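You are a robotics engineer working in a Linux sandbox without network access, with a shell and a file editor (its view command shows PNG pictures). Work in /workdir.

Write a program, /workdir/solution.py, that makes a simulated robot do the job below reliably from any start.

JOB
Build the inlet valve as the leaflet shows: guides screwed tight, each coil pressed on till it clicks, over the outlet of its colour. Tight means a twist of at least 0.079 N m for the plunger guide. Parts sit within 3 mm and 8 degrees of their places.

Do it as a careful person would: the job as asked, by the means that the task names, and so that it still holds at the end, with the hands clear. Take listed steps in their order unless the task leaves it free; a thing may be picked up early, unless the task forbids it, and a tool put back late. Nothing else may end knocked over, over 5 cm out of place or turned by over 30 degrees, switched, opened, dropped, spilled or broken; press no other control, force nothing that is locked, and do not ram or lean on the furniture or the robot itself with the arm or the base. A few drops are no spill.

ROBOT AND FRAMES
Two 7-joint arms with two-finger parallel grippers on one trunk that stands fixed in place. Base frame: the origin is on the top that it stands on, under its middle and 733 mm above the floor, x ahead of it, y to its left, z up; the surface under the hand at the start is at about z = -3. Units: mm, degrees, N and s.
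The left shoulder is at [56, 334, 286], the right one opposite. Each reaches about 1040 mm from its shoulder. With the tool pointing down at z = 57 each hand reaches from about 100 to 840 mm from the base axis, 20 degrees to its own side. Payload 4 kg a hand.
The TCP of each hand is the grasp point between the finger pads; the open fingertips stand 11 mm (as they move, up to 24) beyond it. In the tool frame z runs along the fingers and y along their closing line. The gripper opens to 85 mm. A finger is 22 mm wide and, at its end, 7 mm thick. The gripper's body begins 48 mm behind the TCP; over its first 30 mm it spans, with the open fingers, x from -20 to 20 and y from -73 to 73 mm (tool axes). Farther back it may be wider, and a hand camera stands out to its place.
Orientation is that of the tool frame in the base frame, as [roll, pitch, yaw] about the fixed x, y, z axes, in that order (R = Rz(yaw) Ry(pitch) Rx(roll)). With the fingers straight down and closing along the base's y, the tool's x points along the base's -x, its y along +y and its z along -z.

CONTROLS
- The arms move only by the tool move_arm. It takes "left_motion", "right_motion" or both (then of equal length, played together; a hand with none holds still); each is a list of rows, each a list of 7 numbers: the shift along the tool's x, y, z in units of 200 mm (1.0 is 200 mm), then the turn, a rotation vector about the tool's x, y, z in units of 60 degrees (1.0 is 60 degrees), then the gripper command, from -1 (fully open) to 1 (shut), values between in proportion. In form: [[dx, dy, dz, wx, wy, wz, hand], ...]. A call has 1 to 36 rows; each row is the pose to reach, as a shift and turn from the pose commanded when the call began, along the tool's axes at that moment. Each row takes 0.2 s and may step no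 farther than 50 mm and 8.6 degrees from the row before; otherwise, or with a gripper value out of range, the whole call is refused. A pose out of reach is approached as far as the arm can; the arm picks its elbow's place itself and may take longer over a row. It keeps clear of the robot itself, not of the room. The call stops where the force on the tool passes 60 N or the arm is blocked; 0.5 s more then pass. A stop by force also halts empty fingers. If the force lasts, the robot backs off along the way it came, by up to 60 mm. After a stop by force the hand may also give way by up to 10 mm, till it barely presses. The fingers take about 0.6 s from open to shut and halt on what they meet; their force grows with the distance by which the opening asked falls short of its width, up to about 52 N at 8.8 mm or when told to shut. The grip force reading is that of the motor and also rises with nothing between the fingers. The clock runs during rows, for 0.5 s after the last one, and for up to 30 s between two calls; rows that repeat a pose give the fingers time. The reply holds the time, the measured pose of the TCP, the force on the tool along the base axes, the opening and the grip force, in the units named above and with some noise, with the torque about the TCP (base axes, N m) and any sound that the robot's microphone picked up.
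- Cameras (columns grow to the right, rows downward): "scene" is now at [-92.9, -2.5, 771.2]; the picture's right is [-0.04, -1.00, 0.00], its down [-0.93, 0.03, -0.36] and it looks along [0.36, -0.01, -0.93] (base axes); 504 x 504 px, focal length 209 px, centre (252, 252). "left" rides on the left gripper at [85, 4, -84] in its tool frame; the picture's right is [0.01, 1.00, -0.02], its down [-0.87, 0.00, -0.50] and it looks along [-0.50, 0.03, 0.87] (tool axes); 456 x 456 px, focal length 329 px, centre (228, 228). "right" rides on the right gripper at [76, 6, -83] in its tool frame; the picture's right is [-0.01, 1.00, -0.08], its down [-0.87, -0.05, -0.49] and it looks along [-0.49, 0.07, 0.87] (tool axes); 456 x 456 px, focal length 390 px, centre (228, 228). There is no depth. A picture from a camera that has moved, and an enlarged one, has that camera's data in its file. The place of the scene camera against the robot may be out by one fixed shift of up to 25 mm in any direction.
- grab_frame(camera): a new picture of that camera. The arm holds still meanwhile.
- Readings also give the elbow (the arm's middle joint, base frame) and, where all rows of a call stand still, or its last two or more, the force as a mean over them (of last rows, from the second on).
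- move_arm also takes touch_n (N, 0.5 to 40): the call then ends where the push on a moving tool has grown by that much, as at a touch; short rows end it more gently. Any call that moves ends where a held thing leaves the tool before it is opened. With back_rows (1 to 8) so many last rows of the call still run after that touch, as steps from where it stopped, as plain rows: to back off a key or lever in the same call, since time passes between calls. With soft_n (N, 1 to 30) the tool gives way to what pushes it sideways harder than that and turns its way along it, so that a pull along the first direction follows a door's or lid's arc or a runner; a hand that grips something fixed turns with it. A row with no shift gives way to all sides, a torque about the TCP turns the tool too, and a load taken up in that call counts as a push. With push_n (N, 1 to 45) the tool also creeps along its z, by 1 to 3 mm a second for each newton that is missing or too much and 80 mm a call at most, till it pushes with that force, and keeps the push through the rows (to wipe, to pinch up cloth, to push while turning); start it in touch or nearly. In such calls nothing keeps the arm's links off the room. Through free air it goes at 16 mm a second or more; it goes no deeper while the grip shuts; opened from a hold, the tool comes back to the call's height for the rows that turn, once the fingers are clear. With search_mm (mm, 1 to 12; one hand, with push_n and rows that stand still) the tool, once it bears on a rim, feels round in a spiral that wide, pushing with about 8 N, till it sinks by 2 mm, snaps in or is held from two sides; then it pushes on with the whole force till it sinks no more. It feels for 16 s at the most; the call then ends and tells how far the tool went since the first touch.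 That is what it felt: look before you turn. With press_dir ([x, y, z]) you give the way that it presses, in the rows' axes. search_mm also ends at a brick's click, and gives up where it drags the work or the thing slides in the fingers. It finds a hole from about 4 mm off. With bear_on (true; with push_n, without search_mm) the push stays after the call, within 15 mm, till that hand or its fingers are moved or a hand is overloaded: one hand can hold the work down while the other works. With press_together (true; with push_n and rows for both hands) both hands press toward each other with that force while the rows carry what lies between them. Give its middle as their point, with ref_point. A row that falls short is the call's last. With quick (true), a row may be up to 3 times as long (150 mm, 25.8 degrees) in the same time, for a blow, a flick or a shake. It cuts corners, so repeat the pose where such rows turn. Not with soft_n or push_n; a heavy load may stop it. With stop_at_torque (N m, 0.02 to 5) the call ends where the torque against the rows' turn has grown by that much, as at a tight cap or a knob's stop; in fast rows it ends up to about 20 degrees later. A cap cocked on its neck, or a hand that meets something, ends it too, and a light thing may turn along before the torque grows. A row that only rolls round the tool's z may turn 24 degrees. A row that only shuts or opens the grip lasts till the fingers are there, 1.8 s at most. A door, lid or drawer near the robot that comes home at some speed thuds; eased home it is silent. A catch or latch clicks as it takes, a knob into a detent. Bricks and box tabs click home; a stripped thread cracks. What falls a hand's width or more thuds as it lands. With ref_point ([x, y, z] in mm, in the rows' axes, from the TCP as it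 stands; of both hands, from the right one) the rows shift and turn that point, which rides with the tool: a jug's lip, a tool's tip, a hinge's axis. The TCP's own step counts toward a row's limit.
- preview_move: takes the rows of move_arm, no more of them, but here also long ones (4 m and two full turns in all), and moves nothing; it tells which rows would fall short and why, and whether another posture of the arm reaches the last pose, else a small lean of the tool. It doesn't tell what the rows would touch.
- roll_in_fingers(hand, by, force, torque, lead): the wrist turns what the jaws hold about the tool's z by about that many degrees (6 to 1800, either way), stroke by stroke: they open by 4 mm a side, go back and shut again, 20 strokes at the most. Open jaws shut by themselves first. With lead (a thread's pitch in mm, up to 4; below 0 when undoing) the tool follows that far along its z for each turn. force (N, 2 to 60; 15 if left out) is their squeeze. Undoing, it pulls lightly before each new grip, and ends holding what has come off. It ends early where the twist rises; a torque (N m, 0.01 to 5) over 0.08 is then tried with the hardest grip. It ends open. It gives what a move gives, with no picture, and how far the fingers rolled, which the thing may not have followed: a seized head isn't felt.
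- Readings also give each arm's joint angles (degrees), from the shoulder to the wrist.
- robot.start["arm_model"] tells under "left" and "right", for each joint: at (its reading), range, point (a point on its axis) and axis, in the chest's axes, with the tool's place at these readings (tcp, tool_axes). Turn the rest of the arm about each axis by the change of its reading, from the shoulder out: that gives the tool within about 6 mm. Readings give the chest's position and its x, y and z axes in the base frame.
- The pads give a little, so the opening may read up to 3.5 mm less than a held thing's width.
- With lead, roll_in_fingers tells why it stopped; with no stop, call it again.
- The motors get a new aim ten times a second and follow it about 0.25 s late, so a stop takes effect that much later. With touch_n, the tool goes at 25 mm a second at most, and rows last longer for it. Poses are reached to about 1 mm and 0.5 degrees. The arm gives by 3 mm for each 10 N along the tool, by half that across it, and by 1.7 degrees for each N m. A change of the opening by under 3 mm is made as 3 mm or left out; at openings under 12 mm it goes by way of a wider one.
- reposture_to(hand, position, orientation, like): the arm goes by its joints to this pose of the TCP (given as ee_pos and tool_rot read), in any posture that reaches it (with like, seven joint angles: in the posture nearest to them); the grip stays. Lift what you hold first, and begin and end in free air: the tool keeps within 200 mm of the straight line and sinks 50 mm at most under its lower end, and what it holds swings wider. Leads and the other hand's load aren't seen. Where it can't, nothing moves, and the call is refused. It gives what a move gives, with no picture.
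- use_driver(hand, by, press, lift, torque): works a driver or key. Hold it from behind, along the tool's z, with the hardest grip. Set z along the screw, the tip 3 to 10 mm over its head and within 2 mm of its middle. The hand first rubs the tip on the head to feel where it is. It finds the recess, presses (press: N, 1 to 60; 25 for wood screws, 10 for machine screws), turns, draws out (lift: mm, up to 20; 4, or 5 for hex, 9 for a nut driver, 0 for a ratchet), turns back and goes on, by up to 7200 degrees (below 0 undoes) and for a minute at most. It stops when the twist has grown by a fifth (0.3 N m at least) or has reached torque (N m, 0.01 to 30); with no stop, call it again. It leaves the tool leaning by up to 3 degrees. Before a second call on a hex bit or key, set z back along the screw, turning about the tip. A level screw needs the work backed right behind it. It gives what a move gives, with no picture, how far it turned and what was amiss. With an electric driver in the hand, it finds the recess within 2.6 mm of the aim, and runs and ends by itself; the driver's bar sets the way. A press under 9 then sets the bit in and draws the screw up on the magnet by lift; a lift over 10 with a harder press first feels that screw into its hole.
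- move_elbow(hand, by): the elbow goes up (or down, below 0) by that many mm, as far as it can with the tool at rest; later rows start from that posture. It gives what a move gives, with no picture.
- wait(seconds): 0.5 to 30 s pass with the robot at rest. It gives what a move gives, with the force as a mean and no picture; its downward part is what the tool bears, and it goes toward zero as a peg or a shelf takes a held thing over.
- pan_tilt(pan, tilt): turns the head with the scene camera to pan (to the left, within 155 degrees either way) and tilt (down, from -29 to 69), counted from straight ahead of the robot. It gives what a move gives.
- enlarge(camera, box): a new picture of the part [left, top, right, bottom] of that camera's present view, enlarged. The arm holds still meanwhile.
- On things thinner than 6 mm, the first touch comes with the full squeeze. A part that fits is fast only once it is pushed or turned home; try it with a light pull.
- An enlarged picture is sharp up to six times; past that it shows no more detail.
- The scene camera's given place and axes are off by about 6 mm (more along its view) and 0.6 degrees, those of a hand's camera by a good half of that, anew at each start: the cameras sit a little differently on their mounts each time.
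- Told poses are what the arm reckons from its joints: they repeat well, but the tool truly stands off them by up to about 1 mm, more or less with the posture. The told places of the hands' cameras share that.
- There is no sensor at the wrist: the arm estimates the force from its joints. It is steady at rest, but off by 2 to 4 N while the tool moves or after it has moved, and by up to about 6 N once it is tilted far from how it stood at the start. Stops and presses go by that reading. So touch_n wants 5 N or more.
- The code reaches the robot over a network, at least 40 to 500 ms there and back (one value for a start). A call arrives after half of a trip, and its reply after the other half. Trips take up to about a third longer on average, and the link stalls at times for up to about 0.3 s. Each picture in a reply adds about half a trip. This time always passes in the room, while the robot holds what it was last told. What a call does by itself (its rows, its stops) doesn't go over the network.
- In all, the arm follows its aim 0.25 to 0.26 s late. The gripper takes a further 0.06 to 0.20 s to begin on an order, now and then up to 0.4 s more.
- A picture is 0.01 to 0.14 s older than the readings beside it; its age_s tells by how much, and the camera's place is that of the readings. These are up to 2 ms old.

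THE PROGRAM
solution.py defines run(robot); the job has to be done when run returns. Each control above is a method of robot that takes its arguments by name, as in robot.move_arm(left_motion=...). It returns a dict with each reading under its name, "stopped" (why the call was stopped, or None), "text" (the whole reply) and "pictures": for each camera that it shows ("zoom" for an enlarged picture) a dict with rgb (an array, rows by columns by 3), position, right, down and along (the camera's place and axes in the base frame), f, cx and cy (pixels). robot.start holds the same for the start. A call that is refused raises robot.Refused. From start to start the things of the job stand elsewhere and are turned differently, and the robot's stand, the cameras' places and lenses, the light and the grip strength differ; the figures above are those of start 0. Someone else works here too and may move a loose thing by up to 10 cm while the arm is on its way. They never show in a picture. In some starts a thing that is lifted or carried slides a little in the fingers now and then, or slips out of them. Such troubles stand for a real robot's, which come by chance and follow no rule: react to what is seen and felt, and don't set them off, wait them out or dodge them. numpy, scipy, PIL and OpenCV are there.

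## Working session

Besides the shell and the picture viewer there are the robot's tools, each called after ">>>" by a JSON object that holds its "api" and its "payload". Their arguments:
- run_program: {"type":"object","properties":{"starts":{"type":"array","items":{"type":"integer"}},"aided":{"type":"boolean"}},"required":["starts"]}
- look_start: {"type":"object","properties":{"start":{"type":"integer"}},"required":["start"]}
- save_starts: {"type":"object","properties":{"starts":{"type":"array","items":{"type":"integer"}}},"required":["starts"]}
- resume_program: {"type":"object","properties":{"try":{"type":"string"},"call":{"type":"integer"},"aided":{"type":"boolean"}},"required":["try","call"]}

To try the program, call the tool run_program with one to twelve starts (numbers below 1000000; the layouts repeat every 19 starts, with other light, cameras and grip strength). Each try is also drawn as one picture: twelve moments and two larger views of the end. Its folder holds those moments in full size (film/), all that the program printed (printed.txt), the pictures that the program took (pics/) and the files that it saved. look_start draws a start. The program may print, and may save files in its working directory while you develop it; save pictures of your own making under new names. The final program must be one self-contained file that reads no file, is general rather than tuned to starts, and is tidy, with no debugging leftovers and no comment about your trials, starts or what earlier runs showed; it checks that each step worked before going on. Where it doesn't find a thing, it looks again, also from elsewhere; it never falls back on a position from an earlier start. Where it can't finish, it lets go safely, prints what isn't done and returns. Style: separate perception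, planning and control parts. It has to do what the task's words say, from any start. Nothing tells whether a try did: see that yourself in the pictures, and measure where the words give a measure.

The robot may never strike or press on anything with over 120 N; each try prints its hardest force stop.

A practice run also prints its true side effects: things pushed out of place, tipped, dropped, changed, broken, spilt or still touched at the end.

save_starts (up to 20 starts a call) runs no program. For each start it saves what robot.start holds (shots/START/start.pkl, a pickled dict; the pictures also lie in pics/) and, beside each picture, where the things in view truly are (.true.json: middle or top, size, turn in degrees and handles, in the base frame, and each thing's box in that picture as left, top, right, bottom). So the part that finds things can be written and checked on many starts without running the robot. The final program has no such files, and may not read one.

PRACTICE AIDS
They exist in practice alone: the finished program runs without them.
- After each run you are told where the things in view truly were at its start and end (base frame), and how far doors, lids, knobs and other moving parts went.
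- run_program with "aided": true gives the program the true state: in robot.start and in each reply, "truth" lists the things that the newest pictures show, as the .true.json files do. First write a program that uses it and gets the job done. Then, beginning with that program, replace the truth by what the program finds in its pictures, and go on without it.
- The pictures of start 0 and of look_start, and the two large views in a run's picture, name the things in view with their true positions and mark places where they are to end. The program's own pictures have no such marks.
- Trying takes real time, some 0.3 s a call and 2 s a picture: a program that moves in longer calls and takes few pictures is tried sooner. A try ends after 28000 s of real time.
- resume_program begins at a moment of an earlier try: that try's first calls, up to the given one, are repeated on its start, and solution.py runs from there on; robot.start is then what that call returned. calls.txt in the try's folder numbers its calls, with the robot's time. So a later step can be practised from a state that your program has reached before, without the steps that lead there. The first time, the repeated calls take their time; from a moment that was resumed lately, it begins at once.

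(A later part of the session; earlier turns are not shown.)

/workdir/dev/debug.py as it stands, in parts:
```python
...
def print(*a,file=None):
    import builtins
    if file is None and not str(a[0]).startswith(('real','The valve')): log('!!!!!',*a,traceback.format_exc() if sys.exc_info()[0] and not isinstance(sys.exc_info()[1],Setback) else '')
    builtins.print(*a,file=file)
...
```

```bash
cd /workdir && cat src/c2_find.py
```

```text
WORK_LOW, WORK_HIGH = np.array([-260.0, -640.0]), np.array([800.0, 640.0])
HUES = {"red": (-40, 14), "orange": (14, 45), "green": (85, 180), "blue": (180, 265)}
COARSE = dict(reaches=(6.0, 3.0, 1.5, 1.0, 0.7), spacing=2.0)
FINE = dict(reaches=(1.0, 0.7, 0.5, 0.4), spacing=0.5)
CLOSE_UP = 5.0                              # pixels a mm at which edges are fitted
CLEAR, LIKELY, FAINT = 0.58, 0.42, 0.33     # shares of a part's edges that show where it is


@dataclass(eq=False)
class Part:
    """A loose part as it was last seen, with a score near 1 where that was sure."""
    kind: Kind
    colour: str
    pose: Pose
    score: float

    @property
    def tilt(self):
        return angle_between(self.pose.axis, Z)

    @property
    def middle(self):
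        return self.kind.middle(self.pose)

    def covers(self, other):
        return self.kind.model.distance(self.pose.to_local((*other.middle[:2], self.middle[2]))) < 2.5


def best_of(scored, count=1):
    """The pairs (thing, score) with the highest scores."""
    return sorted(scored, key=lambda item: -item[1])[:count]


def find_fixture(view, model, around, reach, yaws, lean=ORIGIN):
    """Searches the table around a pose for a large thing: by its low edges first, then by all of them."""
    table = around.p[2]
    coarse, fine = (view.levelled(table, scale, WORK_LOW, WORK_HIGH) for scale in (0.3, 0.6))
    for other, at in view.cover:
        coarse.edge_field[coarse.silhouette(other, at, 4)] = 0.0
    guesses = []
    for yaw in yaws:
        pose = around.nudged((0, 0, 0), yaw * Z) @ lean
        template = coarse.edge_template(model, pose, 3.0, below=table + 60.0)
        guesses += [(pose.shifted(shift), score)
                    for shift, score in coarse.matches(coarse.edge_field, template, pose.p, reach, 4)]
    guesses = [(pose.shifted(shift), score) for pose, _ in best_of(guesses, 60)
               for shift, score in fine.matches(fine.edge_field, fine.edge_template(model, pose, 3.0), pose.p, 20.0)]
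    fits = [(*fit_pose(view, model, pose, (20, 20, 0), (0, 0, 10), **COARSE), score)
            for pose, score in best_of(guesses, 5)]
    return best_of((pose, (share + score) / 2) for pose, share, score in fits)[0]


def find_near(view, model, pose, reach):
    """The pose in which a fixture appears to a camera whose place is only roughly known."""
    flat = view.levelled(pose.p[2], 0.6, pose.p[:2] - 220.0, pose.p[:2] + 220.0)
    flat.edge_field[~flat.shown] = 0.0
    guesses = [(at.shifted(shift), score) for at in (pose.shifted(rise * Z) for rise in (-12.0, 0.0, 12.0))
               for shift, score in flat.matches(flat.edge_field, flat.edge_template(model, at, 2.0), at.p, reach)]
    fits = [fit_pose(view, model, at, (10, 10, 10), (0.5, 0.5, 3), reaches=(4, 2.5, 1.5, 1, 0.6, 0.4), spacing=1.5)
            for at, _ in guesses]
    return best_of(fits + [(pose, 0.0)])[0]


def hand_eye(sightings, valve, level):
    """The error of a hand camera's told place and the valve's true pose, from views of it in several postures.

    Each sighting is a view and the valve's pose as it appears there; `level` is the table's height.
    """
    spots = [view.outline(VALVE, seen, 10.0)[0] for view, seen in sightings]

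    def misses(x):
        error, pose = ORIGIN.nudged(x[:3], x[3:6]), valve.nudged(x[6:9], x[9] * Z)
        out = [x[:6] / (3.0, 3.0, 5.0, 0.3, 0.3, 0.3), [20.0 * (pose.p[2] - level)]]
        for (view, seen), points in zip(sightings, spots):
            measured = view.camera.to_local(seen.to_world(points))
            expected = (view.told @ error).to_local(pose.to_world(points))
            out.append((expected[:, :2] * measured[:, 2:] / expected[:, 2:] - measured[:, :2]).ravel())
        return np.concatenate(out)

    x = least_squares(misses, np.zeros(10)).x
    return ORIGIN.nudged(x[:3], x[3:6]), valve.nudged(x[6:9], x[9] * Z)


def hues_of(pixels):
    hue, saturation, _ = cv2.cvtColor(np.float32(pixels)[None], cv2.COLOR_RGB2HSV)[0].T
    return (hue + 60.0) % 360.0 - 60.0, saturation


def colour_of(pixels):
    """The name of the colour that most of these RGB pixels have."""
    hue, saturation = hues_of(pixels)
    strong = saturation > np.where((hue > 85) & (hue < 265), 0.35, 0.55)
    shares = {name: np.mean(strong & (hue > low) & (hue <= high)) for name, (low, high) in HUES.items()}
    name = max(shares, key=shares.get)
    return name if shares[name] > 0.3 else "plain"


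def outlet_colours(views, valve):
    """The colour of each seat's outlet collar."""
    patch = Box(COLLAR - (2.0, 3.0, 0.1), COLLAR + (2.0, 3.0, 0.1)).surface(1.0)
    seen = []
    for seat in SEATS:
        points = valve.to_world(seat + patch)
        rgb = np.vstack([view.rgb[tuple(np.int32(view.project(points[view.clear(points)])).T[::-1])]
                         for view in views]).mean(axis=0)
        seen.append(dict(zip(("red", "green", "blue"), rgb / rgb.sum())))
    return max(permutations(COIL.colours), key=lambda order: sum(s[colour] for s, colour in zip(seen, order)))


def standing_out(flat, ground, scale):
    """Which pixels of a level surface differ clearly from the surface's own colour around them."""
    light = np.log(cv2.GaussianBlur(flat.rgb, (0, 0), 0.7 * scale) + 4.0)
    tones = np.dstack([light.mean(axis=2), -np.diff(light, axis=2)])
    off_centre = norm(np.argwhere(ground) - flat.size[::-1] / 2)
    tones -= np.median(tones[ground][off_centre <= np.percentile(off_centre, 30)], axis=0)
    deviation = 3.0 * norm(tones / (0.6, 0.15, 0.15))
    for _ in range(2):
        plain = ground & (deviation < 3.0)
        if plain.sum() < 50:
            break
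        weighted = cv2.resize(np.dstack([tones, np.ones_like(tones[..., 0])]) * plain[..., None], None,
                              fx=0.125, fy=0.125, interpolation=cv2.INTER_AREA)
        around = cv2.resize(cv2.GaussianBlur(weighted, (0, 0), 2.5 * scale), flat.size)
        excess = tones - around[..., :3] / (around[..., 3:] + 1e-4)
        scatter = np.cov(excess[plain][::5].T) + np.diag([0.12, 0.012, 0.015]) ** 2
        deviation = norm(excess @ np.linalg.cholesky(np.linalg.inv(scatter)))
    return ground & (deviation > 6.0)


class PartFinder:
    """Finds the loose parts that a view shows within a rectangle of the table."""
    PATCH, LARGEST = 60.0, 140.0

    def __init__(self, view, scene, low, high, scale):
        self.view, self.scene, self.scale = view, scene, scale
        self.flat = flat = view.levelled(scene.table, scale, low, high)
        self.free = flat.shown.copy()
        for model, pose in view.cover:
            self.free &= ~flat.silhouette(model, pose, 2.0 * scale)
        self.raised = {BOARD_TOP: flat.silhouette(BOARD, scene.valve), RACK_TOP: flat.silhouette(RACK_FACE, scene.rack)}
        self.odd, self.known = np.zeros_like(self.free), np.zeros_like(self.free)
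        for ground in (*self.raised.values(), ~self.raised[BOARD_TOP] & ~flat.silhouette(RACK, scene.rack)):
            inner = self.free & (cv2.erode(np.uint8(ground), disc(1.5 * scale)) > 0)
            if inner.sum() > 600 * scale ** 2:
                self.odd |= standing_out(flat, inner, scale)
                self.known |= inner
        _, labels, stats, _ = self._blobs(self.odd)
        vast = (stats[:, 2:4].max(axis=1) > self.LARGEST * scale)[labels] & (labels > 0)
        self.known &= cv2.dilate(np.uint8(vast), disc(2 * scale)) == 0
        self.odd &= self.known

    def _blobs(self, mask):
        cleaned = cv2.morphologyEx(np.uint8(mask), cv2.MORPH_OPEN, disc(1.2 * self.scale))
        return cv2.connectedComponentsWithStats(cleaned)

    def shows(self, points, room, bare=False):
        """Which points are in plain sight, or even on bare ground, with so many mm around them."""
        pixels = self.flat.project(points)
        inside = self.flat.holds(pixels)
        cols, rows = np.int32(pixels[inside]).T
        ground = self.known & ~self.odd if bare else self.free
        depth = cv2.distanceTransform(np.pad(np.uint8(ground), 1), cv2.DIST_L2, 3)
        inside[inside] = depth[rows + 1, cols + 1] > room * self.scale
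        return inside

    def parts(self):
        """All that may be a part, each with a score near 1 where it is sure."""
        found, left = self._racked_plungers(), self.odd.copy()
        for part in found:
            left &= ~self.flat.silhouette(part.kind.model, part.pose, 3.0 * self.scale)
        for _ in range(30):
            count, labels, stats, _ = self._blobs(left)
            areas = stats[1:, cv2.CC_STAT_AREA] / self.scale ** 2
            if count < 2 or areas.max() < 20.0:
                break
            taken = blob = labels == areas.argmax() + 1
            for part, score in best_of(self._guesses(blob, left)):
                covered = self.flat.silhouette(part.kind.model, part.pose, 3.0 * self.scale)
                if score > 0.35 and (covered & blob).any():
                    found.append(part)
                    taken = covered
            left &= ~taken
        return found

    def _guesses(self, blob, left):
        """Resting parts that may account for a blob, or for a piece of it."""
        depth = cv2.distanceTransform(np.uint8(blob), cv2.DIST_L2, 3)
        core = np.argwhere(depth >= 0.6 * depth.max())
        seed = core[norm(core - core.mean(axis=0)).argmin()][::-1]
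        half = int(self.PATCH * self.scale)
        patch = self.flat.cropped(seed - half, 2 * half)
        evidence = np.float32(left) - np.float32(self.known & ~self.odd)
        image = np.dstack([patch.edge_field, cv2.getRectSubPix(evidence, patch.size, tuple(seed - 0.5))])
        around = cv2.circle(np.zeros(blob.shape, np.uint8), seed, half // 4, 1, -1) > 0
        colour, area = colour_of(self.flat.rgb[blob & around]), blob.sum() / self.scale ** 2
        for kind, rise in product(KINDS, [0.0, *(rise for rise, ground in self.raised.items() if ground[blob].any())]):
            if colour not in kind.colours or area < 0.2 * kind.body.radius * kind.length:
                continue
            level = self.scene.table + rise
            aim = self.flat.on_plane(seed, level + min(kind.length / 2, kind.body.radius))
            for tilt, spin in kind.rests:
                in_hole = kind is PLUNGER and rise == RACK_TOP and tilt == 0
                for yaw in range(0, 360, 15) if tilt % 180 or kind.terminals else (0,):
                    pose = kind.resting(*aim[:2], level - in_hole * (RACK_TOP - RACK_FLOOR), yaw, tilt, spin)
                    for shift, score in patch.matches(image, self._template(patch, kind.model, pose), aim, 18.0):
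                        score -= 0.05 * (tilt > 135)
                        if self.scene.rise_at(aim + shift) == rise:
                            yield Part(kind, colour, pose.shifted(shift), score), score

    def _template(self, patch, model, pose):
        inside = patch.silhouette(model, pose)
        grown = [cv2.dilate(np.uint8(inside), disc(mm * self.scale)) > 0 for mm in (1.5, 4.5)]
        rim = grown[1] & ~grown[0]
        region = inside / max(inside.sum(), 1) * 0.4 - rim / max(rim.sum(), 1) * 0.3
        return np.dstack([0.5 * patch.edge_template(model, pose, 1.5), np.float32(region)])

    def _racked_plungers(self):
        """What may be plungers that stand in the rack or on its ends, found by their edges alone."""
        if sum(step.kind is PLUNGER for step in self.scene.fitted) == len(SEATS):
            return []
        rack, view = self.scene.rack, View(self.view.rgb, self.view.camera, self.view.f, self.view.centre)
        view.cover = self.view.cover + [(RACK, rack)]
        guesses = []
        for y in range(-64, 65, 16):
            pose = Pose(rack.to_world((0.0, y, RACK_FLOOR)))
            if view.clear(pose.to_world([(0, 0, 10), (0, 0, 26)])).all():
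                template = view.edge_template(PLUNGER.model, pose, 0.8)
                guesses += [(pose.shifted(shift), score)
                            for shift, score in view.matches(view.edge_field, template, pose.p, 10.0)]
        found = []
        for pose, _ in best_of(guesses, len(guesses)):
            pose, share = fit_pose(view, PLUNGER.model, pose, (2, 2, 0.3), (1, 1, 0))
            if share > 0.25 and all(norm(pose.p - part.pose.p) > 10.0 for part in found):
                found.append(Part(PLUNGER, "plain", pose, 0.4 + share))
        return found


def slid(view, model, guesses, reach, up, count):
    """The best of some guesses at a model's pose, each slid across `up` to where it matches a view."""
    scored = []
    for pose in guesses:
        middle = pose.to_world(model.middle)
        template = view.edge_template(model, pose, 2.5 / view.pixels_per_mm(middle))
        matches = view.matches(view.edge_field, template, middle, reach, 2, up)
        scored += [(pose.shifted(by), score) for by, score in matches]
    return [pose for pose, _ in best_of(scored, count)]


def best_fit(view, kind, guesses, reach, shift, rotation, frame, up=Z):
    """Slides guesses at a part's pose to where they match a view, and fits the best of them."""
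    fits = [fit_pose(view, kind.model, pose, shift, rotation, frame, **FINE)
            for pose in slid(view, kind.model, guesses, reach, up, 12)]
    return best_of(fits + [(guesses[0], 0.0)])[0]


def tipped(kind, pose, frame, turns):
    """A part's pose after each of some turns about its middle, given along the frame's axes."""
    pivot = Pose(kind.middle(pose), frame)
    return [pivot.nudged(ORIGIN.p, rotvec) @ pivot.inverse() @ pose for rotvec in turns]


def triangulate(views, points):
    """The point nearest to the views' lines of sight through these points."""
    rays = [unit(point - view.camera.p) for view, point in zip(views, points)]
    across = [np.eye(3) - np.outer(ray, ray) for ray in rays]
    return np.linalg.solve(sum(across), sum(matrix @ point for matrix, point in zip(across, points)))


def refine_by_two(first, second, kind, pose):
    """A part's pose in the first view, with its distance and its lean toward that camera taken from the second."""
    sight, up = (unit(view.camera.p - kind.middle(pose)) for view in (first, second))
    guesses = [turned.shifted(mm * sight) for mm in range(-14, 15, 2)
               for turned in tipped(kind, pose, first.camera.R, np.outer((0, 8, -8, 16, -16), X))]
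    other, share = best_fit(second, kind, guesses, 1.5, (2.0, 2.0, 0.0), (3.0, 3.0, 3.0), swing(Z, up), up)
    foot, top = (triangulate((first, second), [fit.advanced(height).p for fit in (pose, other)])
                 for height in (0.0, kind.length))
    mean = pose.toward(other, 0.5)
    return Pose((foot + top) / 2, swing(mean.axis, top - foot) @ mean.R).advanced(-kind.length / 2), share


def oriented(views, kind, pose):
    """A part's pose, spun about its axis or turned over so that its terminals and its bore show best."""
    def support(view, pose):
        points, pixels, normals = view.outline(kind.model, pose, 0.7)
        telling = (kind.body.distance(points) > 0.3) | (norm(points[:, :2]) < 0.7 * kind.body.radius)
        reach = 0.5 * view.pixels_per_mm(pose.p)
        return np.sum(view.nearest_edges(pixels[telling], normals[telling], reach)[1] - 0.4) if telling.any() else 0.0

    if not kind.terminals:
        return pose
    poses = [way @ Pose(ORIGIN.p, turn(Z, spin))
             for way in tipped(kind, pose, pose.R, (ORIGIN.p, 180.0 * X)) for spin in range(0, 360, 3)]
    scores = [sum(support(view, pose) for view in views) for pose in poses]
    return poses[np.argmax(scores)] if max(scores) > scores[0] + 8.0 else pose


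def refine_resting(view, kind, pose, reach):
    """The exact pose of a part that rests on a known level, and the share of its edges that show there."""
    frame, rotation = pose.R, (0.5, 0.5, 10.0 * bool(kind.terminals))
    if abs(pose.axis[2]) < 0.95:
        frame, rotation = turn(Z, Pose(ORIGIN.p, frame[:, ::-1]).yaw), (0.0, 0.3, 10.0)
    yaws = np.outer(np.unique(rotation[2] * np.linspace(-1.2, 1.2, 9)), Z)
    pose, share = best_fit(view, kind, tipped(kind, pose, frame, yaws), reach, (2.0, 2.0, 0.0), rotation, frame)
    if (spun := oriented([view], kind, pose)) is not pose:
        return fit_pose(view, kind.model, spun, (2.0, 2.0, 0.0), rotation, frame, **FINE)
    return pose, share


def refine_freely(first, second, kind, pose):
    """The same from two views, for a part that may be turned any way and lie higher than expected."""
    def doubt(fit):
        return 0.04 + 0.1 * min(angle_between(fit.axis, pose.axis) / 45.0, 1.0)

    plain, up = replace(kind, terminals=()), unit(first.camera.p - kind.middle(pose))
    guesses = tipped(kind, pose, ORIGIN.R, [to_rotvec(swing(pose.axis, axis)) for axis in sphere(400)])
    fits = [fit_pose(first, plain.model, guess, (3, 3, 6), (8, 8, 8), swing(Z, up), (2.0, 1.2, 0.7, 0.5, 0.4), 0.5)
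            for guess in slid(first.shrunk(first.size[0] // 3), plain.model, guesses, 12.0, up, 30)]
    unlike = [fit_pose(first, plain.model, pose, (2, 2, 0), (3, 3, 3), **FINE)]
    for fit in best_of(fits, len(fits)):
        if all(angle_between(fit[0].axis, other.axis) > 10.0 for other, _ in unlike[1:]):
            unlike.append(fit)
    both = [(*refine_by_two(first, second, plain, fit), share) for fit, share in unlike[:4]]
    best, share = best_of((fit, min(shares) - doubt(fit)) for fit, *shares in both)[0]
    if kind is PLUNGER and best.axis[2] < 0.0:
        best, = tipped(kind, best, best.R, [180.0 * X])
    return oriented((first, second), kind, best), share


def refine_held(view, kind, pose, tool, squash):
    """The exact pose of a part between the fingers, and the share of its edges that show there.

    A soft part has lost the share `squash` of its width. One view cannot tell how far away the part is,
    so that is left as it was.
    """
    kind, spin = SHADED_PLUNGER if kind is PLUNGER else kind, 1.0 + 3.0 * bool(kind.terminals)
    pose = Pose(pose.p, pose.R - squash * np.outer(tool.R[:, 1], tool.R[:, 1] @ pose.R))
    fit = best_fit(view, kind, [pose], 1.5, (0.6, 0.4, 0.0), (0.2, 0.7, spin), tool.R, -tool.axis)
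    if fit[1] < CLEAR and (spun := oriented([view], kind, fit[0])) is not fit[0]:
        spun = fit_pose(view, kind.model, spun, (0.6, 0.4, 0.0), (0.2, 0.7, spin), tool.R, **FINE)
        fit = spun if spun[1] > LIKELY else fit
    if fit[1] < CLEAR:
        frame = swing(tool.axis, kind.middle(pose) - view.camera.p) @ tool.R
        guesses = [turned.shifted(mm * frame[:, 0]) for mm in range(-10, 11, 2)
                   for turned in tipped(kind, pose, frame, np.outer(range(-30, 31, 5), Y))]
        moved = best_fit(view, kind, guesses, 1.0, (1.0, 0.4, 0.0), (0.2, 3.0, spin), frame, -frame[:, 2])
        fit = moved if moved[1] > fit[1] + 0.12 else fit
    left, _, right = np.linalg.svd(fit[0].R)
    return Pose(fit[0].p, left @ right), fit[1]


class Scene:
    """What is known of the table and of the things on it."""
    SURE = 0.62

    def __init__(self, valve, leaflet):
        self.valve, self.leaflet, self.rack = valve, leaflet, None
        self.fitted, self.loose, self.doubtful, self.mistaken = {}, [], [], []
        self.last_fall = valve.p
        self.bare, self.unseen = np.empty((0, 3)), np.empty((0, 3))
        self.manifold, self.assembly = MANIFOLD, VALVE

    @property
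    def table(self):
        return self.valve.p[2]

    def rise_at(self, point):
        """How far the ground under a point lies above the table."""
        for rise, model, at in ((BOARD_TOP, BOARD, self.valve), (RACK_TOP, RACK, self.rack)):
            if model.distance(at.to_local(point) * (1, 1, 0) + 6.0 * Z) < 0.0:
                return rise
        return 0.0

    def note_fitted(self, step, height):
        """Notes the height at which a step's part sits in the valve, or None where it does not."""
        self.fitted.pop(step, None)
        if height is not None:
            self.fitted[step] = [shape.moved(step.place + height * Z) for shape in step.kind.model.shapes]
        self.manifold = Model(*MANIFOLD.shapes, *(shape for shapes in self.fitted.values() for shape in shapes))
        self.assembly = Model(*BOARD.shapes, *self.manifold.shapes)

    def tall_things(self):
        return [(self.manifold, self.valve), (LEAFLET_BULK, self.leaflet), (MAST, ORIGIN)]

    def fixtures(self):
        wall = (WALL, self.leaflet @ LEAFLET_LEAN.inverse())
        return self.tall_things() + [(BOARD, self.valve), wall] + ([(RACK, self.rack)] if self.rack else [])

    def parts(self, but=None):
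        return [(part.kind.model, part.pose) for part in self.loose if part is not but]

    def things(self):
        return self.fixtures() + self.parts()

    def take_in(self, finder):
        """Replaces what was believed to lie in the finder's sight by what it sees there."""
        def out_of_sight(part):
            return not finder.shows(part.middle[None], part.kind.model.radius)[0]

        found = finder.parts()
        for part, other in product(found, self.mistaken):
            part.score -= 0.3 * (part.colour == other.colour and norm(part.middle - other.middle) < 10.0)
        sure = [part for part in found if part.score >= self.SURE]
        known = sure + [old for old in filter(out_of_sight, self.loose)
                        if all(norm(old.middle - new.middle) > 12.0 for new in sure if new.kind is old.kind)]
        self.loose = [part for part in known
                      if not any(other.score > part.score and other.covers(part) for other in known)]
        self.doubtful = [*filter(out_of_sight, self.doubtful),
                         *(part for part in found if 0.35 < part.score < self.SURE)]
        self.unseen = self.unseen[~finder.shows(self.unseen, 10.0)]

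    def leads(self, step):
        """Yields where a step's part may yet be, the likeliest first: a spot, and what was half seen there or None."""
        def far_fetched(part):
            return norm(part.middle - self.last_fall) - 800.0 * (part.score - 0.35) - 150.0 * (part.kind is step.kind)

        leads = [(far_fetched(part), part.middle, part) for part in self.doubtful if part.colour == step.colour]
        leads += [(norm(spot - self.last_fall) + 100.0, spot, None) for spot in self.unseen]
        for _, spot, part in sorted(leads, key=lambda lead: lead[0]):
            if part or (norm(self.unseen - spot) < 1.0).any():
                yield spot, part

    def suppose(self, like, spot):
        """The part near a spot that has the kind and colour of `like`, or None. What is only half seen will do."""
        near = [(part, part.score - norm(part.middle - spot) / 80.0) for part in self.wanted(like) + self.doubtful
                if part.colour == like.colour and norm(part.middle - spot) < 25.0]
        part = best_of(near)[0][0] if near else None
        if part in self.doubtful:
            self.doubtful.remove(part)
            pose = part.pose.shifted(part.middle - like.kind.middle(part.pose))
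            rise = part.kind.lowest(part.pose) - like.kind.lowest(pose)
            self.loose.append(part := replace(part, kind=like.kind, pose=pose.shifted(rise * Z)))
        return part

    def dismiss(self, part):
        """Forgets what was taken for a part, and is wary of seeing the same again."""
        self.forget(part)
        self.mistaken.append(part)

    def forget(self, part):
        self.loose = [other for other in self.loose if other is not part]

    def wanted(self, like):
        return [part for part in self.loose if part.kind is like.kind and part.colour == like.colour]
```

```bash
cd /workdir && cat src/c_core.py
```

```text
# ======================================================================== perception


class View:
    """A picture with the place of its camera. `cover` lists (model, pose) of things that may block the sight."""
    TONES = np.array([[0.33, 0.33, 0.33], [1.0, -1.0, 0.0], [0.4, 0.4, -0.8]], np.float32)

    def __init__(self, rgb, camera, f, centre, cover=()):
        self.rgb, self.camera, self.f, self.centre = np.asarray(rgb, np.float32), camera, f, np.asarray(centre, float)
        self.told, self.cover = camera, list(cover)
        self.size = np.array(self.rgb.shape[1::-1])
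        self.tones = np.log(cv2.GaussianBlur(self.rgb, (0, 0), 0.7) + 0.25 * self.rgb.mean() + 1.0) @ self.TONES.T

    @staticmethod
    def of(picture):
        axes = Rotation.from_matrix(np.array([picture["right"], picture["down"], picture["along"]], float).T)
        return View(picture["rgb"], Pose(np.array(picture["position"], float), axes.as_matrix()), picture["f"],
                    (picture["cx"] - 0.5, picture["cy"] - 0.5))

    def project(self, points):
        local = self.camera.to_local(points)
        return self.centre + self.f * local[..., :2] / np.maximum(local[..., 2:], 1.0)

    def on_plane(self, pixels, height, up=Z):
        """Where the lines of sight through these pixels meet the plane at a height along `up`."""
        xy = (np.asarray(pixels, float) - self.centre) / self.f
        rays = np.concatenate([xy, np.ones(xy.shape[:-1] + (1,))], -1) @ self.camera.R.T
        return self.camera.p + rays * (height - self.camera.p @ up) / np.minimum(rays @ up, -1e-3)[..., None]

    def pixels_per_mm(self, point):
        return self.f / max(self.camera.to_local(point)[2], 1.0)

    def holds(self, pixels, border=2.0):
        return np.all((pixels > border) & (pixels < self.size - 1 - border), axis=-1)

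    def levelled(self, z, scale, low, high):
        """The same sight redrawn as from straight above: a rectangle on the level z, at `scale` pixels a mm."""
        eye = self.camera.p
        camera, f, centre = Pose(eye, np.array([-Y, -X, -Z]).T), scale * (eye[2] - z), scale * (high - eye[:2])[::-1]
        rows, cols = np.indices(np.ceil(scale * (high - low)).astype(int))
        pixels = self.project(np.dstack([high[0] - rows / scale, high[1] - cols / scale, np.full(rows.shape, z)]))
        shrink = self.f / (eye[2] - z) / scale
        source = cv2.GaussianBlur(self.rgb, (0, 0), 0.35 * shrink) if shrink > 1.5 else self.rgb
        rgb = cv2.remap(source, pixels.astype(np.float32), None, cv2.INTER_LINEAR, borderMode=cv2.BORDER_REPLICATE)
        view = View(rgb, camera, f, centre)
        view.shown = self.holds(pixels, 0.0)
        return view

    def shrunk(self, size):
        share = size / self.size[0]
        rgb = cv2.resize(self.rgb, (size, size), interpolation=cv2.INTER_AREA)
        return View(rgb, self.camera, share * self.f, share * (self.centre + 0.5) - 0.5, self.cover)

    def cropped(self, corner, size):
        rgb = cv2.getRectSubPix(self.rgb, (size, size), tuple(corner + (size - 1) / 2))
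        return View(rgb, self.camera, self.f, self.centre - corner)

    def silhouette(self, model, pose, grow=0):
        mask = np.zeros(self.size[::-1], np.uint8)
        for hull in model.hulls:
            points = pose.to_world(hull)
            if self.camera.to_local(points)[:, 2].min() > 5.0:
                cv2.fillConvexPoly(mask, cv2.convexHull(np.rint(8 * self.project(points)).astype(np.int32)), 1, shift=3)
        return (cv2.dilate(mask, disc(grow)) if grow else mask) > 0

    def clear(self, points, of=None):
        """Which points lie in the picture with nothing in front of them; `of` is the model that they belong to."""
        shown = self.holds(self.project(points))
        for other, at in self.cover:
            if other is not of and shown.any():
                shown[shown] = ~other.hides(at.to_local(points[shown]), at.to_local(self.camera.p))
        return shown

    def outline(self, model, pose, spacing):
        """The model's visible edge points (model frame), their pixels, and the edges' normals in the picture."""
        points, tangents = model.edges(pose.to_local(self.camera.p), spacing)
        shown = self.clear(pose.to_world(points), model)
        points, tangents = points[shown], tangents[shown]
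        pixels = self.project(pose.to_world(points))
        along = unit(self.project(pose.to_world(points + 0.1 * tangents)) - pixels)
        return points, pixels, along[:, ::-1] * [1, -1]

    @cached_property
    def edge_field(self):
        """Edge directions as doubled-angle vectors, of a length near 1 at a clear edge."""
        gx, gy = (cv2.Sobel(self.tones, -1, *d, scale=0.125) for d in ((1, 0), (0, 1)))
        xx, xy, yy = ((a * b).sum(axis=2) for a, b in ((gx, gx), (gx, gy), (gy, gy)))
        floor = max(0.02 ** 2, 6.0 * float(np.median(xx + yy)))
        return cv2.GaussianBlur(np.dstack([xx - yy, 2 * xy]) / (xx + yy + floor)[..., None], (0, 0), 0.6)

    def edge_template(self, model, pose, spacing, below=np.inf):
        """The model's edges under a height, in the form of the edge field."""
        points, pixels, normals = self.outline(model, pose, spacing)
        keep = pose.to_world(points)[:, 2] < below
        (cols, rows), (nx, ny) = np.rint(pixels[keep]).astype(int).T, normals[keep].T
        template = np.zeros_like(self.edge_field)
        np.add.at(template, (rows, cols), np.column_stack([nx * nx - ny * ny, 2 * nx * ny]) / max(keep.sum(), 1))
        return template

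    def matches(self, image, template, point, reach, count=1, up=Z):
        """Slides a template over an image by up to `reach` mm: the best level shifts of `point`, with scores."""
        steps = int(np.ceil(reach * self.pixels_per_mm(point)))
        left, top, width, height = cv2.boundingRect(template.any(axis=2).astype(np.uint8))
        window = cv2.warpAffine(image, np.float32([[1, 0, steps - left], [0, 1, steps - top]]),
                                (width + 2 * steps, height + 2 * steps), flags=cv2.INTER_NEAREST)
        for rank in range(count if width else 0):
            if not rank:
                scores = cv2.matchTemplate(window, template[top:top + height, left:left + width], cv2.TM_CCORR)
            _, score, _, best = cv2.minMaxLoc(scores)
            cv2.circle(scores, best, 10, -1.0, -1)
            yield self.on_plane(self.project(point) + best - steps, point @ up, up) - point, score

    def nearest_edges(self, pixels, normals, reach):
        """For each point the step along its normal (pixels) to the best edge within reach, and its clearness."""
        pitch = max(0.5, reach / 12.0)
        steps = np.arange(-np.ceil(reach / pitch) - 2, np.ceil(reach / pitch) + 3) * pitch
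        line = pixels[:, None] + steps[:, None] * normals[:, None]
        aside = (normals[:, ::-1] * [1, -1])[:, None]
        left, profile, right = (cv2.remap(self.tones, (line + k * aside).astype(np.float32), None, cv2.INTER_CUBIC,
                                          borderMode=cv2.BORDER_REPLICATE) for k in (-1.5, 0.0, 1.5))
        profile = (left + profile + right) / 3.0
        slope = norm(profile[:, 2:] - profile[:, :-2]) / (2 * pitch)
        before, middle, after = slope[:, :-2], slope[:, 1:-1], slope[:, 2:]
        clearness = middle ** 2 / (middle ** 2 + norm(right - left)[:, 2:-2] ** 2 + 0.015 ** 2)
        clearness *= (middle >= before) & (middle > after)
        best = np.arange(len(pixels)), (middle * clearness * np.exp(-(steps[2:-2] / reach) ** 2)).argmax(axis=1)
        bend = np.minimum(before[best] - 2 * middle[best] + after[best], -1e-9)
        offset = steps[2:-2][best[1]] + pitch * np.clip(0.5 * (before[best] - after[best]) / bend, -0.5, 0.5)
        return offset, clearness[best]


def disc(radius):
    return cv2.getStructuringElement(cv2.MORPH_ELLIPSE, (2 * int(radius) + 1,) * 2)


def weakest_share(normals, found):
    """The share of some edge points that were found, for the direction across them in which it is least."""
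    spread = normals.T @ normals
    return float(eigvalsh(normals.T @ (found[:, None] * normals), spread + 0.01 * np.trace(spread) * np.eye(2))[0])


def fit_pose(view, model, pose, shift, rotation, frame=np.eye(3), reaches=(1.5, 0.8, 0.4, 0.3), spacing=0.8):
    """Fits a model's edges to a view. Returns its pose and the share of its edges that were found there.

    `shift` and `rotation` say how far it is expected to stray along and about the frame's axes; `reaches`
    how far an edge is sought in each round.
    """
    middle = pose.to_world(model.middle)
    scale = view.pixels_per_mm(middle)
    stiffness = np.diag((0.3 / np.maximum([*shift, *rotation], 1e-3)) ** 2)

    def moved(x):
        R = from_rotvec(frame @ x[3:])
        return Pose(middle + frame @ x[:3] + R @ (pose.p - middle), R @ pose.R)

    def misses(x):
        return (np.sum((view.project(moved(x).to_world(points)) - pixels) * normals, axis=1) - offset) / scale

    x = np.zeros(6)
    for reach in reaches:
        points, pixels, normals = view.outline(model, moved(x), spacing)
        if len(points) < 12:
            return pose, 0.0
        offset, clearness = view.nearest_edges(pixels, normals, max(reach * scale, 1.5))
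        grain, miss, step = max(0.25 * reach, 0.15, 0.4 / scale), misses(x), np.zeros(6)
        J = np.column_stack([(misses(x + 0.01 * e) - miss) / 0.01 for e in np.eye(6)])
        for widen in (4.0, 2.0, 1.5, 1.0, 1.0):
            weight = clearness / (1.0 + ((miss + J @ step) / (widen * grain)) ** 2) ** 2
            step = -np.linalg.solve(J.T @ (weight[:, None] * J) + stiffness, J.T @ (weight * miss) + stiffness @ x)
        x = x + step
    return moved(x), weakest_share(normals, clearness * (np.abs(miss + J @ step) < 2.0 * grain))
```

```bash
cd /workdir && cat dev/env.py; cat dev/debug.py | head -120; cat runs/046_start214/pics/017_zoom.json; python3 -c "
from PIL import Image; print(Image.open('runs/046_start214/pics/017_zoom.png').size)"
```

```text
import os
for _f in ('a_head','b_shapes','b2_kit','c_core','c2_find','d_kin','d2_plan','e_ctrl','f_job'):
    _p=f'/workdir/src/{_f}.py'
    if os.path.exists(_p): exec(compile(open(_p).read(),_p,'exec'))
import pickle,time,glob,sys,json
np.set_printoptions(suppress=True,precision=2,linewidth=200)
def draw(view,items,k=1,gamma=0.8,sp=3):
    im=cv2.resize((255*(np.clip(view.rgb,0,255)/255)**gamma).astype(np.uint8),None,fx=k,fy=k,interpolation=cv2.INTER_CUBIC if k>1 else cv2.INTER_AREA)[...,::-1].copy()
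    for m,pose in items:
        _,px,_=view.outline(m,pose,max(0.8,sp/k/view.pixels_per_mm(pose.p)))
        for u,v in (px+.5)*k-.5:
            if abs(u)<5000 and abs(v)<5000: cv2.circle(im,(int(round(u*8)),int(round(v*8))),5,(0,255,0),-1,cv2.LINE_AA,3)
    return im
def sheet(ims,cols,out='/workdir/dev/m.png'):
    h=max(i.shape[0] for i in ims); w=max(i.shape[1] for i in ims)
    ims=[cv2.copyMakeBorder(i,0,h-i.shape[0],0,w-i.shape[1],0) for i in ims]
    while len(ims)%cols: ims.append(ims[0]*0)
    cv2.imwrite(out,np.vstack([np.hstack(ims[i:i+cols]) for i in range(0,len(ims),cols)]))
def label(im,t,at=(4,16)): cv2.putText(im,str(t),at,0,.55,(0,255,255),1); return im
def mosaic(n):
    m=pickle.load(open(f'/workdir/data/m{n}.pkl','rb')); v=View.of(m); v.m=m
    v.table=float(np.mean([t['foot_top_z'][0] for t in m['truth'] if 'coil' in t['name']])); return v
def fake_start(m): return {'arm_model':m['arm_model'],'chest position':[-0.1,-0.1,285.9],'chest axes':np.eye(3).tolist()}
def robot_cover(m):
    out=[(MAST,ORIGIN)]
    for s,y in zip(SIDES,(1,-1)):
        K=Kinematics(fake_start(m),s); sws=np.array([0,15,-15,30,-30,45,-45]*2); n=len(sws)
        q,ok=K.solve(np.tile([80,y*660,380.],(n,1)),np.tile(turn(Z,-90*y)@DOWN,(n,1,1)),sws)
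        out.append((K.bulk(q[ok][0]),ORIGIN))
    return out
def tmid(t):
    c=np.array(t['centre'],float)
    if 'coil' in t['name']: c[:2]-=3*turn(Z,t['yaw']+90)[:2,0]
    return c
def tkind(t): return ([k for k in KINDS if t["name"].endswith(k.name)]+[None])[0]
def named(n):
    if isinstance(n,tuple): return hand_model(n[1],n[2])
    for k in KINDS:
        if k.name==n: return k.model
    return globals().get(n) or (MANIFOLD if n=='manifold' else None)
def load(f):
    d=pickle.load(open(f if f.endswith('pkl') else f+'.pkl','rb')); vs=[]
    for v in d['views']:
        rgb=v['rgb'] if np.ndim(v['rgb'])==3 else cv2.imdecode(v['rgb'],1)
        w=View(rgb,Pose(*v['cam']),v['f'],v['centre'],[(named(n),Pose(p,R)) for n,p,R in v['cover'] if named(n)]); w.told=Pose(*v['told']); vs.append(w)
    d['views']=vs
    if 'items' in d: d['items']=[(named(n),Pose(p,R)) for n,p,R in d['items']]
    for k in ('guess','tool'):
        if k in d: d[k]=Pose(*d[k])
    return d
import pickle,time,traceback,sys
np.set_printoptions(suppress=True,precision=2,linewidth=200)
_D=dict(n=0,link=None,t0=time.time(),calls=0)
_LOG=open('log.txt','w',buffering=1)
def log(*a):
    print('[%d %.0fs/%.0f]'%(_D['calls'],_D['link'].readings['time_s'] if _D['link'] else 0,time.time()-_D['t0']),*a,file=_LOG)
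def _draw(view,items,k=1,sp=3):
    im=cv2.resize((255*(np.clip(view.rgb,0,255)/255)**.8).astype(np.uint8),None,fx=k,fy=k,interpolation=cv2.INTER_CUBIC if k>1 else cv2.INTER_AREA)[...,::-1].copy()
    for m,pose in items:
        _,px,_=view.outline(m,pose,max(0.8,sp/k/view.pixels_per_mm(pose.p)))
        for u,v in (px+.5)*k-.5: cv2.circle(im,(int(round(u*8)),int(round(v*8))),5,(0,255,0),-1,cv2.LINE_AA,3)
    return im
def _pk(v):
    return dict(rgb=cv2.imencode('.jpg',v.rgb.astype(np.uint8),[1,97,cv2.IMWRITE_JPEG_SAMPLING_FACTOR,cv2.IMWRITE_JPEG_SAMPLING_FACTOR_444])[1].ravel(),cam=(v.camera.p,v.camera.R),told=(v.told.p,v.told.R),f=v.f,centre=v.centre,
                cover=[(_name(m),p.p,p.R) for m,p in v.cover])
def _name(m):
    for k in KINDS:
        if m is k.model: return k.name
    for n in ('VALVE','BOARD','RACK','MAST','LEAFLET_BULK','MANIFOLD'):
        if m is globals()[n]: return n
    if len(m.shapes) in (9,13) and isinstance(m.shapes[0],Box) and m.shapes[0].low[0]==-11: return ('hand',round(2*m.shapes[0].low[1]),len(m.shapes)==13)
    return 'manifold' if m.shapes[0] is MANIFOLD.shapes[0] else 'other'
def _save(tag,views,items,**data):
    _D['n']+=1; name='d%03d_%s'%(_D['n'],tag)
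    pickle.dump(dict(views=[_pk(v) for v in views],items=[(_name(m),p.p,p.R) for m,p in items],**data),open(name+'.pkl','wb')); return name
def _wrap(owner,name,after):
    f=globals()[name] if owner is None else getattr(owner,name)
    def g(*a,**k):
        r=f(*a,**k); after(r,*a,**k); return r
    if owner is None: globals()[name]=g
    else: setattr(owner,name,g)
def _diff(a,b,R=np.eye(3)): return 'd',R.T@(a.p-b.p),'rot',R.T@to_rotvec(a.R@b.R.T)
_call=Link.call
def _call2(self,control,**k):
    _D['link']=self; _D['calls']+=1
    if _D['calls']>_D.get("limit",1500): raise TimeoutError
    try: r=_call(self,control,**k)
    except Setback as e: log('REFUSED',e); raise
    if r.get('truth') and r.get('pictures'): _D['truth']=r['truth']
    side=k.get('hand') or ('left' if 'left_motion' in k else 'right')
    if control=='preview_move':
        if 'every row is in reach' not in r: log('preview',r['text'][:300].replace('\n',' | '))
    elif control not in('grab_frame','enlarge'):
        ex={a:b for a,b in r.items() if not a.startswith(('left_','right_','chest','head ','head,','stopped','stops so')) and 'allow a turn' not in a and a not in('text','pictures','time_s','truth','arm_model')}
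        st=r['stopped']; st='touch' if st and 'changed by as much' in st else st
        if st or ex or 'push_n' in k or _D.get('verbose'): log(' ',control,side[0],{a:b for a,b in k.items() if a in('push_n','search_mm')} or '',r.get(side+'_ee_pos'),'F',r.get(side+'_wrist_force'),'o',r.get(side+'_opening'),st or '',ex or '',list(r.get('pictures') or ''))
    return r
Link.call=_call2
_wrap(None,'find_near',lambda r,view,model,pose,reach:log('near %.2f'%r[1],*_diff(r[0],pose),_save('near',[view],[(model,r[0])])))
_wrap(Surveyor,'_touch_seat',lambda r,self,arm,valve:(log('touch level',r-SEAT_RIM,'was',valve.p[2]),pickle.dump(r,open('touch_%s.pkl'%arm.side,'wb'))))
_wrap(Surveyor,'_calibrate_hand',lambda r,self,arm:log('CAL',arm.side,arm.camera_error.p,to_rotvec(arm.camera_error.R),'valve',self.scene.valve.p,self.scene.valve.yaw,'bias',arm.bias))
_wrap(Surveyor,'calibrate',lambda r,self:log('colours',r,'scene error',self.scene_error.p,to_rotvec(self.scene_error.R),'rack',self.scene.rack.p,'leaflet',self.scene.leaflet.p))
def _pp(p): return '%s%s%s(%d,%d,%d)%.2f'%(p.kind.name[0],p.colour[0] if p.kind is COIL else '','/%d'%p.tilt if p.tilt>5 else '',*p.middle,p.score)
def _parts(r,self):
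    _D['n']+=1; name='d%03d_find'%_D['n']; im=_draw(self.flat,[(p.kind.model,p.pose) for p in r]); im[~self.known]//=2; im[self.odd,2]=255; cv2.imwrite(name+'.jpg',im)
    s=self.scene; pickle.dump(dict(views=[_pk(self.view)],fix=[(a.p,a.R) for a in (s.valve,s.leaflet,s.rack)],fitted=[(k.kind.name,k.place) for k in s.fitted]),open(name+'.pkl','wb'))
    log('found',' '.join(_pp(p) for p in r),name)
_wrap(PartFinder,'parts',_parts)
def _truth(kind,pose,R=np.eye(3)):
    T=[t for t in _D.get('truth',[]) if t['name'].endswith(kind.name)]
    if not T: return ''
    def mid(t):
        c=np.array(t['centre'],float)
        if kind is COIL and t['tilt']<20: c[:2]-=2.75*turn(Z,t['yaw']+90)[:2,0]
        return c
    t=min(T,key=lambda t:norm(mid(t)-kind.middle(pose)))
    return 'ERR %s tilt %d/%.0f'%((R.T@(kind.middle(pose)-mid(t))).round(1),t['tilt'],angle_between(pose.axis,Z))
def _fit(tag,r,views,kind,pose,R=np.eye(3),**data):
    log('%s %s %.2f'%(tag,kind.name[:4],r[1]),'d',(R.T@(kind.middle(r[0])-kind.middle(pose))).round(1),'rot',(R.T@to_rotvec(r[0].R@pose.R.T)).round(1),_truth(kind,r[0],R),_save(tag,views,[(kind.model,r[0])],guess=(pose.p,pose.R),truth=_D.get('truth'),**data))
_wrap(None,'refine_resting',lambda r,view,kind,pose,reach:_fit({5.0:'rest',1.5:'last',2.0:'seat',0.8:'sock'}[reach],r,[view],kind,pose))
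_wrap(None,'refine_held',lambda r,view,kind,pose,tool,sq:_fit('held',r,[view],kind,pose,tool.R,tool=(tool.p,tool.R),squash=sq))
_wrap(None,'refine_by_two',lambda r,a,b,kind,pose:kind in KINDS and _fit('two',r,[a,b],kind,pose))
_wrap(None,'refine_freely',lambda r,a,b,kind,pose:_fit('free',r,[b,a],kind,pose))
_wrap(Surveyor,'examine',lambda r,self,step,arm=None:log('examined',step.name,r))
_wrap(Builder,'_see_place',lambda r,self,arm,step:log('place',arm.tool.R.T@(r-self.scene.valve.to_world(step.place))))
_lg=Arm.let_go
def _lg2(self):
    if self.held and 'B' in _D: log('let go o',self.opening,'at',_D['B'].scene.valve.to_local(self.load.p))
    _lg(self)
Arm.let_go=_lg2
_wrap(Arm,'take',lambda r,self,part,width:log('took',self.side,part.kind.name,'o',self.opening,'gf',self._reading('grip_force'),'grip',self.held.grip.p-fingertip(width)*Z))
_go=Driver.go
def _go2(self,plan):
    o=plan.option; log('go',plan.arm.side,o.tool.p.round(),'tilt %.0f yaw %.0f'%(angle_between(o.tool.axis,-Z),wrap(o.tool.yaw+180)),'cost %.1f/%.1f'%(o.cost,plan.cost),'open',o.opening,'q',plan.joints.round().astype(int)); _go(self,plan)
    d=np.abs(plan.arm.joints-plan.joints).max()
    if d>45: log('   posture differs',plan.arm.joints.round().astype(int))
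Driver.go=_go2
_wrap(Planner,'route',lambda r,self,arm,goal:log('   route',arm.side,None if r is None else len(r)))
_do=Builder._do
def _do2(self,step):
    _D['B']=self; log('=====',step.name); return _do(self,step)
Builder._do=_do2
def print(*a,file=None):
    import builtins
    if file is None and not str(a[0]).startswith(('real','The valve')): log('!!!!!',*a,traceback.format_exc() if sys.exc_info()[0] and not isinstance(sys.exc_info()[1],Setback) else '')
    builtins.print(*a,file=file)
_run=run
def run(robot):
    try: _run(robot)
    except TimeoutError: print('dev limit')
    except Exception: log(traceback.format_exc()); print('CRASH, see log')
    finally: log('END',traceback.format_exc() if sys.exc_info()[0] else ''); print('real %.0f s'%(time.time()-_D['t0']))
{"position": [-80.7, -7.5, 780.5], "right": [-0.0937, -0.9956, 0.0], "down": [-0.875, 0.0824, -0.4771], "along": [0.475, -0.0447, -0.8788], "f": 1098.3, "cx": 1044.3, "cy": 504.0, "age_s": 0.033}(504, 504)
```

```bash
cd /workdir && cat src/b_shapes.py; sed -n 60,200p src/a_head.py
```

```text
# ======================================================================== shapes


class Lathe:
    """A solid of revolution about a vertical axis, given by its (radius, height) outline.

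    `rims` lists the outline's corners that show as edges (all of them if left out).
    """
    CELL, BORDER = 0.1, 3.0

    def __init__(self, outline, at=(0.0, 0.0), rims=None):
        self.outline = np.array(outline, float)
        self.at = np.array([*at, 0.0])
        self.rims = [i for i, (r, _) in enumerate(self.outline) if r > 0 and (rims is None or i in rims)]
        self.radius = self.outline[:, 0].max()
        self.bottom, self.top = self.outline[:, 1].min(), self.outline[:, 1].max()
        self.bounds = Box(self.at + (-self.radius, -self.radius, self.bottom),
                          self.at + (self.radius, self.radius, self.top))
        spans = {}
        for r in np.sort(self.outline[:, 0]):
            heights = self.outline[self.outline[:, 0] >= r, 1]
            spans[heights.min(), heights.max()] = r
        self.drums = [(r, low, high) for (low, high), r in spans.items()]
        self.origin = np.array([0.0, self.bottom - self.BORDER])
        cells = np.rint((self.outline - self.origin) / self.CELL).astype(np.int32)
        section = np.zeros(cells.max(axis=0)[::-1] + 2, np.uint8)
        cv2.fillPoly(section, [cells], 1)
        self.section = ndimage.binary_erosion(np.pad(section, ((0, 0), (2, 0)), "edge"), iterations=2)[:, 2:]

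    def hides(self, points, eye):
        enter, leave = self.bounds.crossing(points, eye)
        hidden = enter < leave
        steps = np.linspace(enter[hidden], leave[hidden], 40).T[..., None]
        d = points[hidden, None] + steps * unit(eye - points[hidden])[:, None] - self.at
        cells = np.stack([d[..., 2] - self.origin[1], np.hypot(d[..., 0], d[..., 1])]) / self.CELL + 0.5
        rows, cols = (np.clip(c, 0, n - 1).astype(int) for c, n in zip(cells, self.section.shape))
        hidden[hidden] = self.section[rows, cols].any(axis=1)
        return hidden

    def distance(self, points):
        """Signed distance to the solid, with its hollows filled."""
        out, z = norm((points - self.at)[..., :2]), points[..., 2]
        return reduce(np.minimum, (corner_distance(out - r, np.maximum(z - high, low - z))
                                   for r, low, high in self.drums))

    def moved(self, by):
        return Lathe(self.outline + (0.0, by[2]), self.at[:2] + by[:2], self.rims)

    def hulls(self):
        rings = [self.at + r * circle(16) + z * Z for r, z in self.outline]
        return [np.vstack(pair) for pair in zip(rings, rings[1:])]

    def edges(self, eye, spacing):
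        for r, z in self.outline[self.rims]:
            out = circle(max(12, int(2 * np.pi * r / spacing)))
            yield self.at + r * out + z * Z, out[:, [1, 0, 2]] * [-1, 1, 0]
        off = (eye - self.at)[:2]
        for (r, z0), (r1, z1) in zip(self.outline, self.outline[1:]):
            if r == r1 and 0 < r < norm(off) and z1 - z0 > 2.0:
                for sign in (-1, 1):
                    a = np.arctan2(off[1], off[0]) + sign * np.arccos(r / norm(off))
                    foot = self.at + r * np.array([np.cos(a), np.sin(a), 0.0])
                    yield segment(foot + z0 * Z, foot + z1 * Z, spacing)


class Box:
    """A block between two corners; it has edges unless it is `plain`."""

    def __init__(self, low, high, plain=False):
        self.low, self.high = np.minimum(low, high).astype(float), np.maximum(low, high).astype(float)
        self.corners = np.where(np.indices((2, 2, 2)).reshape(3, 8).T, self.high, self.low)
        self.plain = plain

    def crossing(self, points, eye):
        """How far from each point its line to the eye enters and leaves the block."""
        toward = unit(eye - points) + 1e-9
        ends = (self.low + 0.15 - points) / toward, (self.high - 0.15 - points) / toward
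        enter, leave = np.minimum(*ends).T, np.maximum(*ends).T
        return reduce(np.maximum, enter, 0.5), reduce(np.minimum, leave, norm(eye - points))

    def hides(self, points, eye):
        return np.less(*self.crossing(points, eye))

    def distance(self, points):
        return corner_distance(*(np.maximum(self.low[i] - points[..., i], points[..., i] - self.high[i])
                                 for i in range(3)))

    def moved(self, by):
        return Box(self.low + by, self.high + by, self.plain)

    def hulls(self):
        return [self.corners]

    def edges(self, eye, spacing):
        for i, bit in product(range(0 if self.plain else 8), (1, 2, 4)):
            if not i & bit and norm(self.corners[i + bit] - self.corners[i]) > 2.0:
                yield segment(self.corners[i], self.corners[i + bit], spacing)

    def surface(self, spacing):
        counts = np.ceil((self.high - self.low) / spacing).astype(int)
        grid = np.indices(counts + 1).reshape(3, -1).T / counts
        return self.low + (self.high - self.low) * grid[np.any(grid % 1 == 0, axis=1)]


class Rod:
    """A bar with round ends between two points. Without a radius it is a drawn line."""

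    def __init__(self, a, b, radius=0.0):
        self.a, self.b, self.radius = np.array(a, float), np.array(b, float), radius

    def hides(self, points, eye):
        if not self.radius:
            return np.zeros(len(points), bool)
        return (self.distance(np.linspace(points, eye, 30)) < 0).any(axis=0)

    def distance(self, points):
        along = self.b - self.a
        share = np.clip((points - self.a) @ along / (along @ along), 0.0, 1.0)
        return norm(points - self.a - share[..., None] * along) - self.radius

    def hulls(self):
        ball = self.radius * unit(np.indices((3, 3, 3)).reshape(3, -1).T - 1.0)
        stops = np.linspace(self.a, self.b, 8 if self.radius else 0)
        return [np.vstack([ball + a, ball + b]) for a, b in zip(stops, stops[1:])]

    def edges(self, eye, spacing):
        yield segment(self.a, self.b, spacing)


class Model:
    """A rigid thing made of simple shapes."""

    def __init__(self, *shapes):
        self.shapes = shapes
        self.hulls = [hull for shape in shapes for hull in shape.hulls()]
        self.corners = np.vstack(self.hulls)
        self.bounds = Box(self.corners.min(axis=0), self.corners.max(axis=0))
        self.middle = (self.bounds.low + self.bounds.high) / 2
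        self.radius = norm(self.corners - self.middle).max()

    def distance(self, points):
        return reduce(np.minimum, (s.distance(points) for s in self.shapes))

    def hides(self, points, eye):
        """Which of these points (model frame) the model hides from the eye."""
        return np.any([s.hides(points, eye) for s in self.shapes], axis=0)

    def edges(self, eye, spacing):
        """Points on the edges that show from the eye (model frame), and the edges' directions there."""
        points, tangents = (np.vstack(a) for a in zip(*(e for s in self.shapes for e in s.edges(eye, spacing))))
        shown = ~self.hides(points, eye)
        return points[shown], tangents[shown]


def corner_distance(*beyond):
    """Signed distance to a convex corner, from the distances beyond each of its faces."""
    return np.sqrt(sum(np.maximum(d, 0.0) ** 2 for d in beyond)) + np.minimum(reduce(np.maximum, beyond), 0.0)


def circle(n):
    a = np.linspace(0, 2 * np.pi, n, endpoint=False)
    return np.column_stack([np.cos(a), np.sin(a), 0 * a])


def sphere(n):
    """Directions spread evenly all around."""
    z, a = np.linspace(-1, 1, n), np.arange(n) * np.pi * (3.0 - np.sqrt(5.0))
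    return np.column_stack([np.sqrt(1 - z * z) * np.cos(a), np.sqrt(1 - z * z) * np.sin(a), z])


def segment(a, b, spacing):
    n = max(2, int(norm(b - a) / spacing))
    return a + np.outer((np.arange(n) + 0.5) / n, b - a), np.tile(unit(b - a), (n, 1))
    axis = np.cross(a, b)
    if norm(axis) < 1e-6:
        axis = np.cross(a, Y if abs(a[1]) < 0.9 else X)
    return turn(unit(axis), angle_between(a, b))


@dataclass
class Pose:
    p: np.ndarray
    R: np.ndarray = field(default_factory=lambda: np.eye(3))

    @staticmethod
    def flat(x, y, z, yaw):
        return Pose(np.array([x, y, z], float), turn(Z, yaw))

    @property
    def axis(self):
        return self.R[:, 2]

    @property
    def yaw(self):
        return float(np.degrees(np.arctan2(self.R[1, 0], self.R[0, 0])))

    def __matmul__(self, other):
        return Pose(self.p + self.R @ other.p, self.R @ other.R)

    def inverse(self):
        return Pose(-self.R.T @ self.p, self.R.T)

    def to_world(self, points):
        return np.asarray(points, float) @ self.R.T + self.p

    def to_local(self, points):
        return (np.asarray(points, float) - self.p) @ self.R

    def shifted(self, by):
        return Pose(self.p + by, self.R)

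    def advanced(self, distance):
        return Pose(self.p + distance * self.axis, self.R)

    def nudged(self, shift, rotvec):
        """Shifted and turned along its own axes."""
        return self @ Pose(np.asarray(shift, float), from_rotvec(rotvec))

    def toward(self, other, share):
        return self.nudged(share * self.to_local(other.p), share * to_rotvec(self.R.T @ other.R))

    def turn_to(self, other):
        return float(norm(to_rotvec(self.R.T @ other.R)))


ORIGIN = Pose(np.zeros(3))
```

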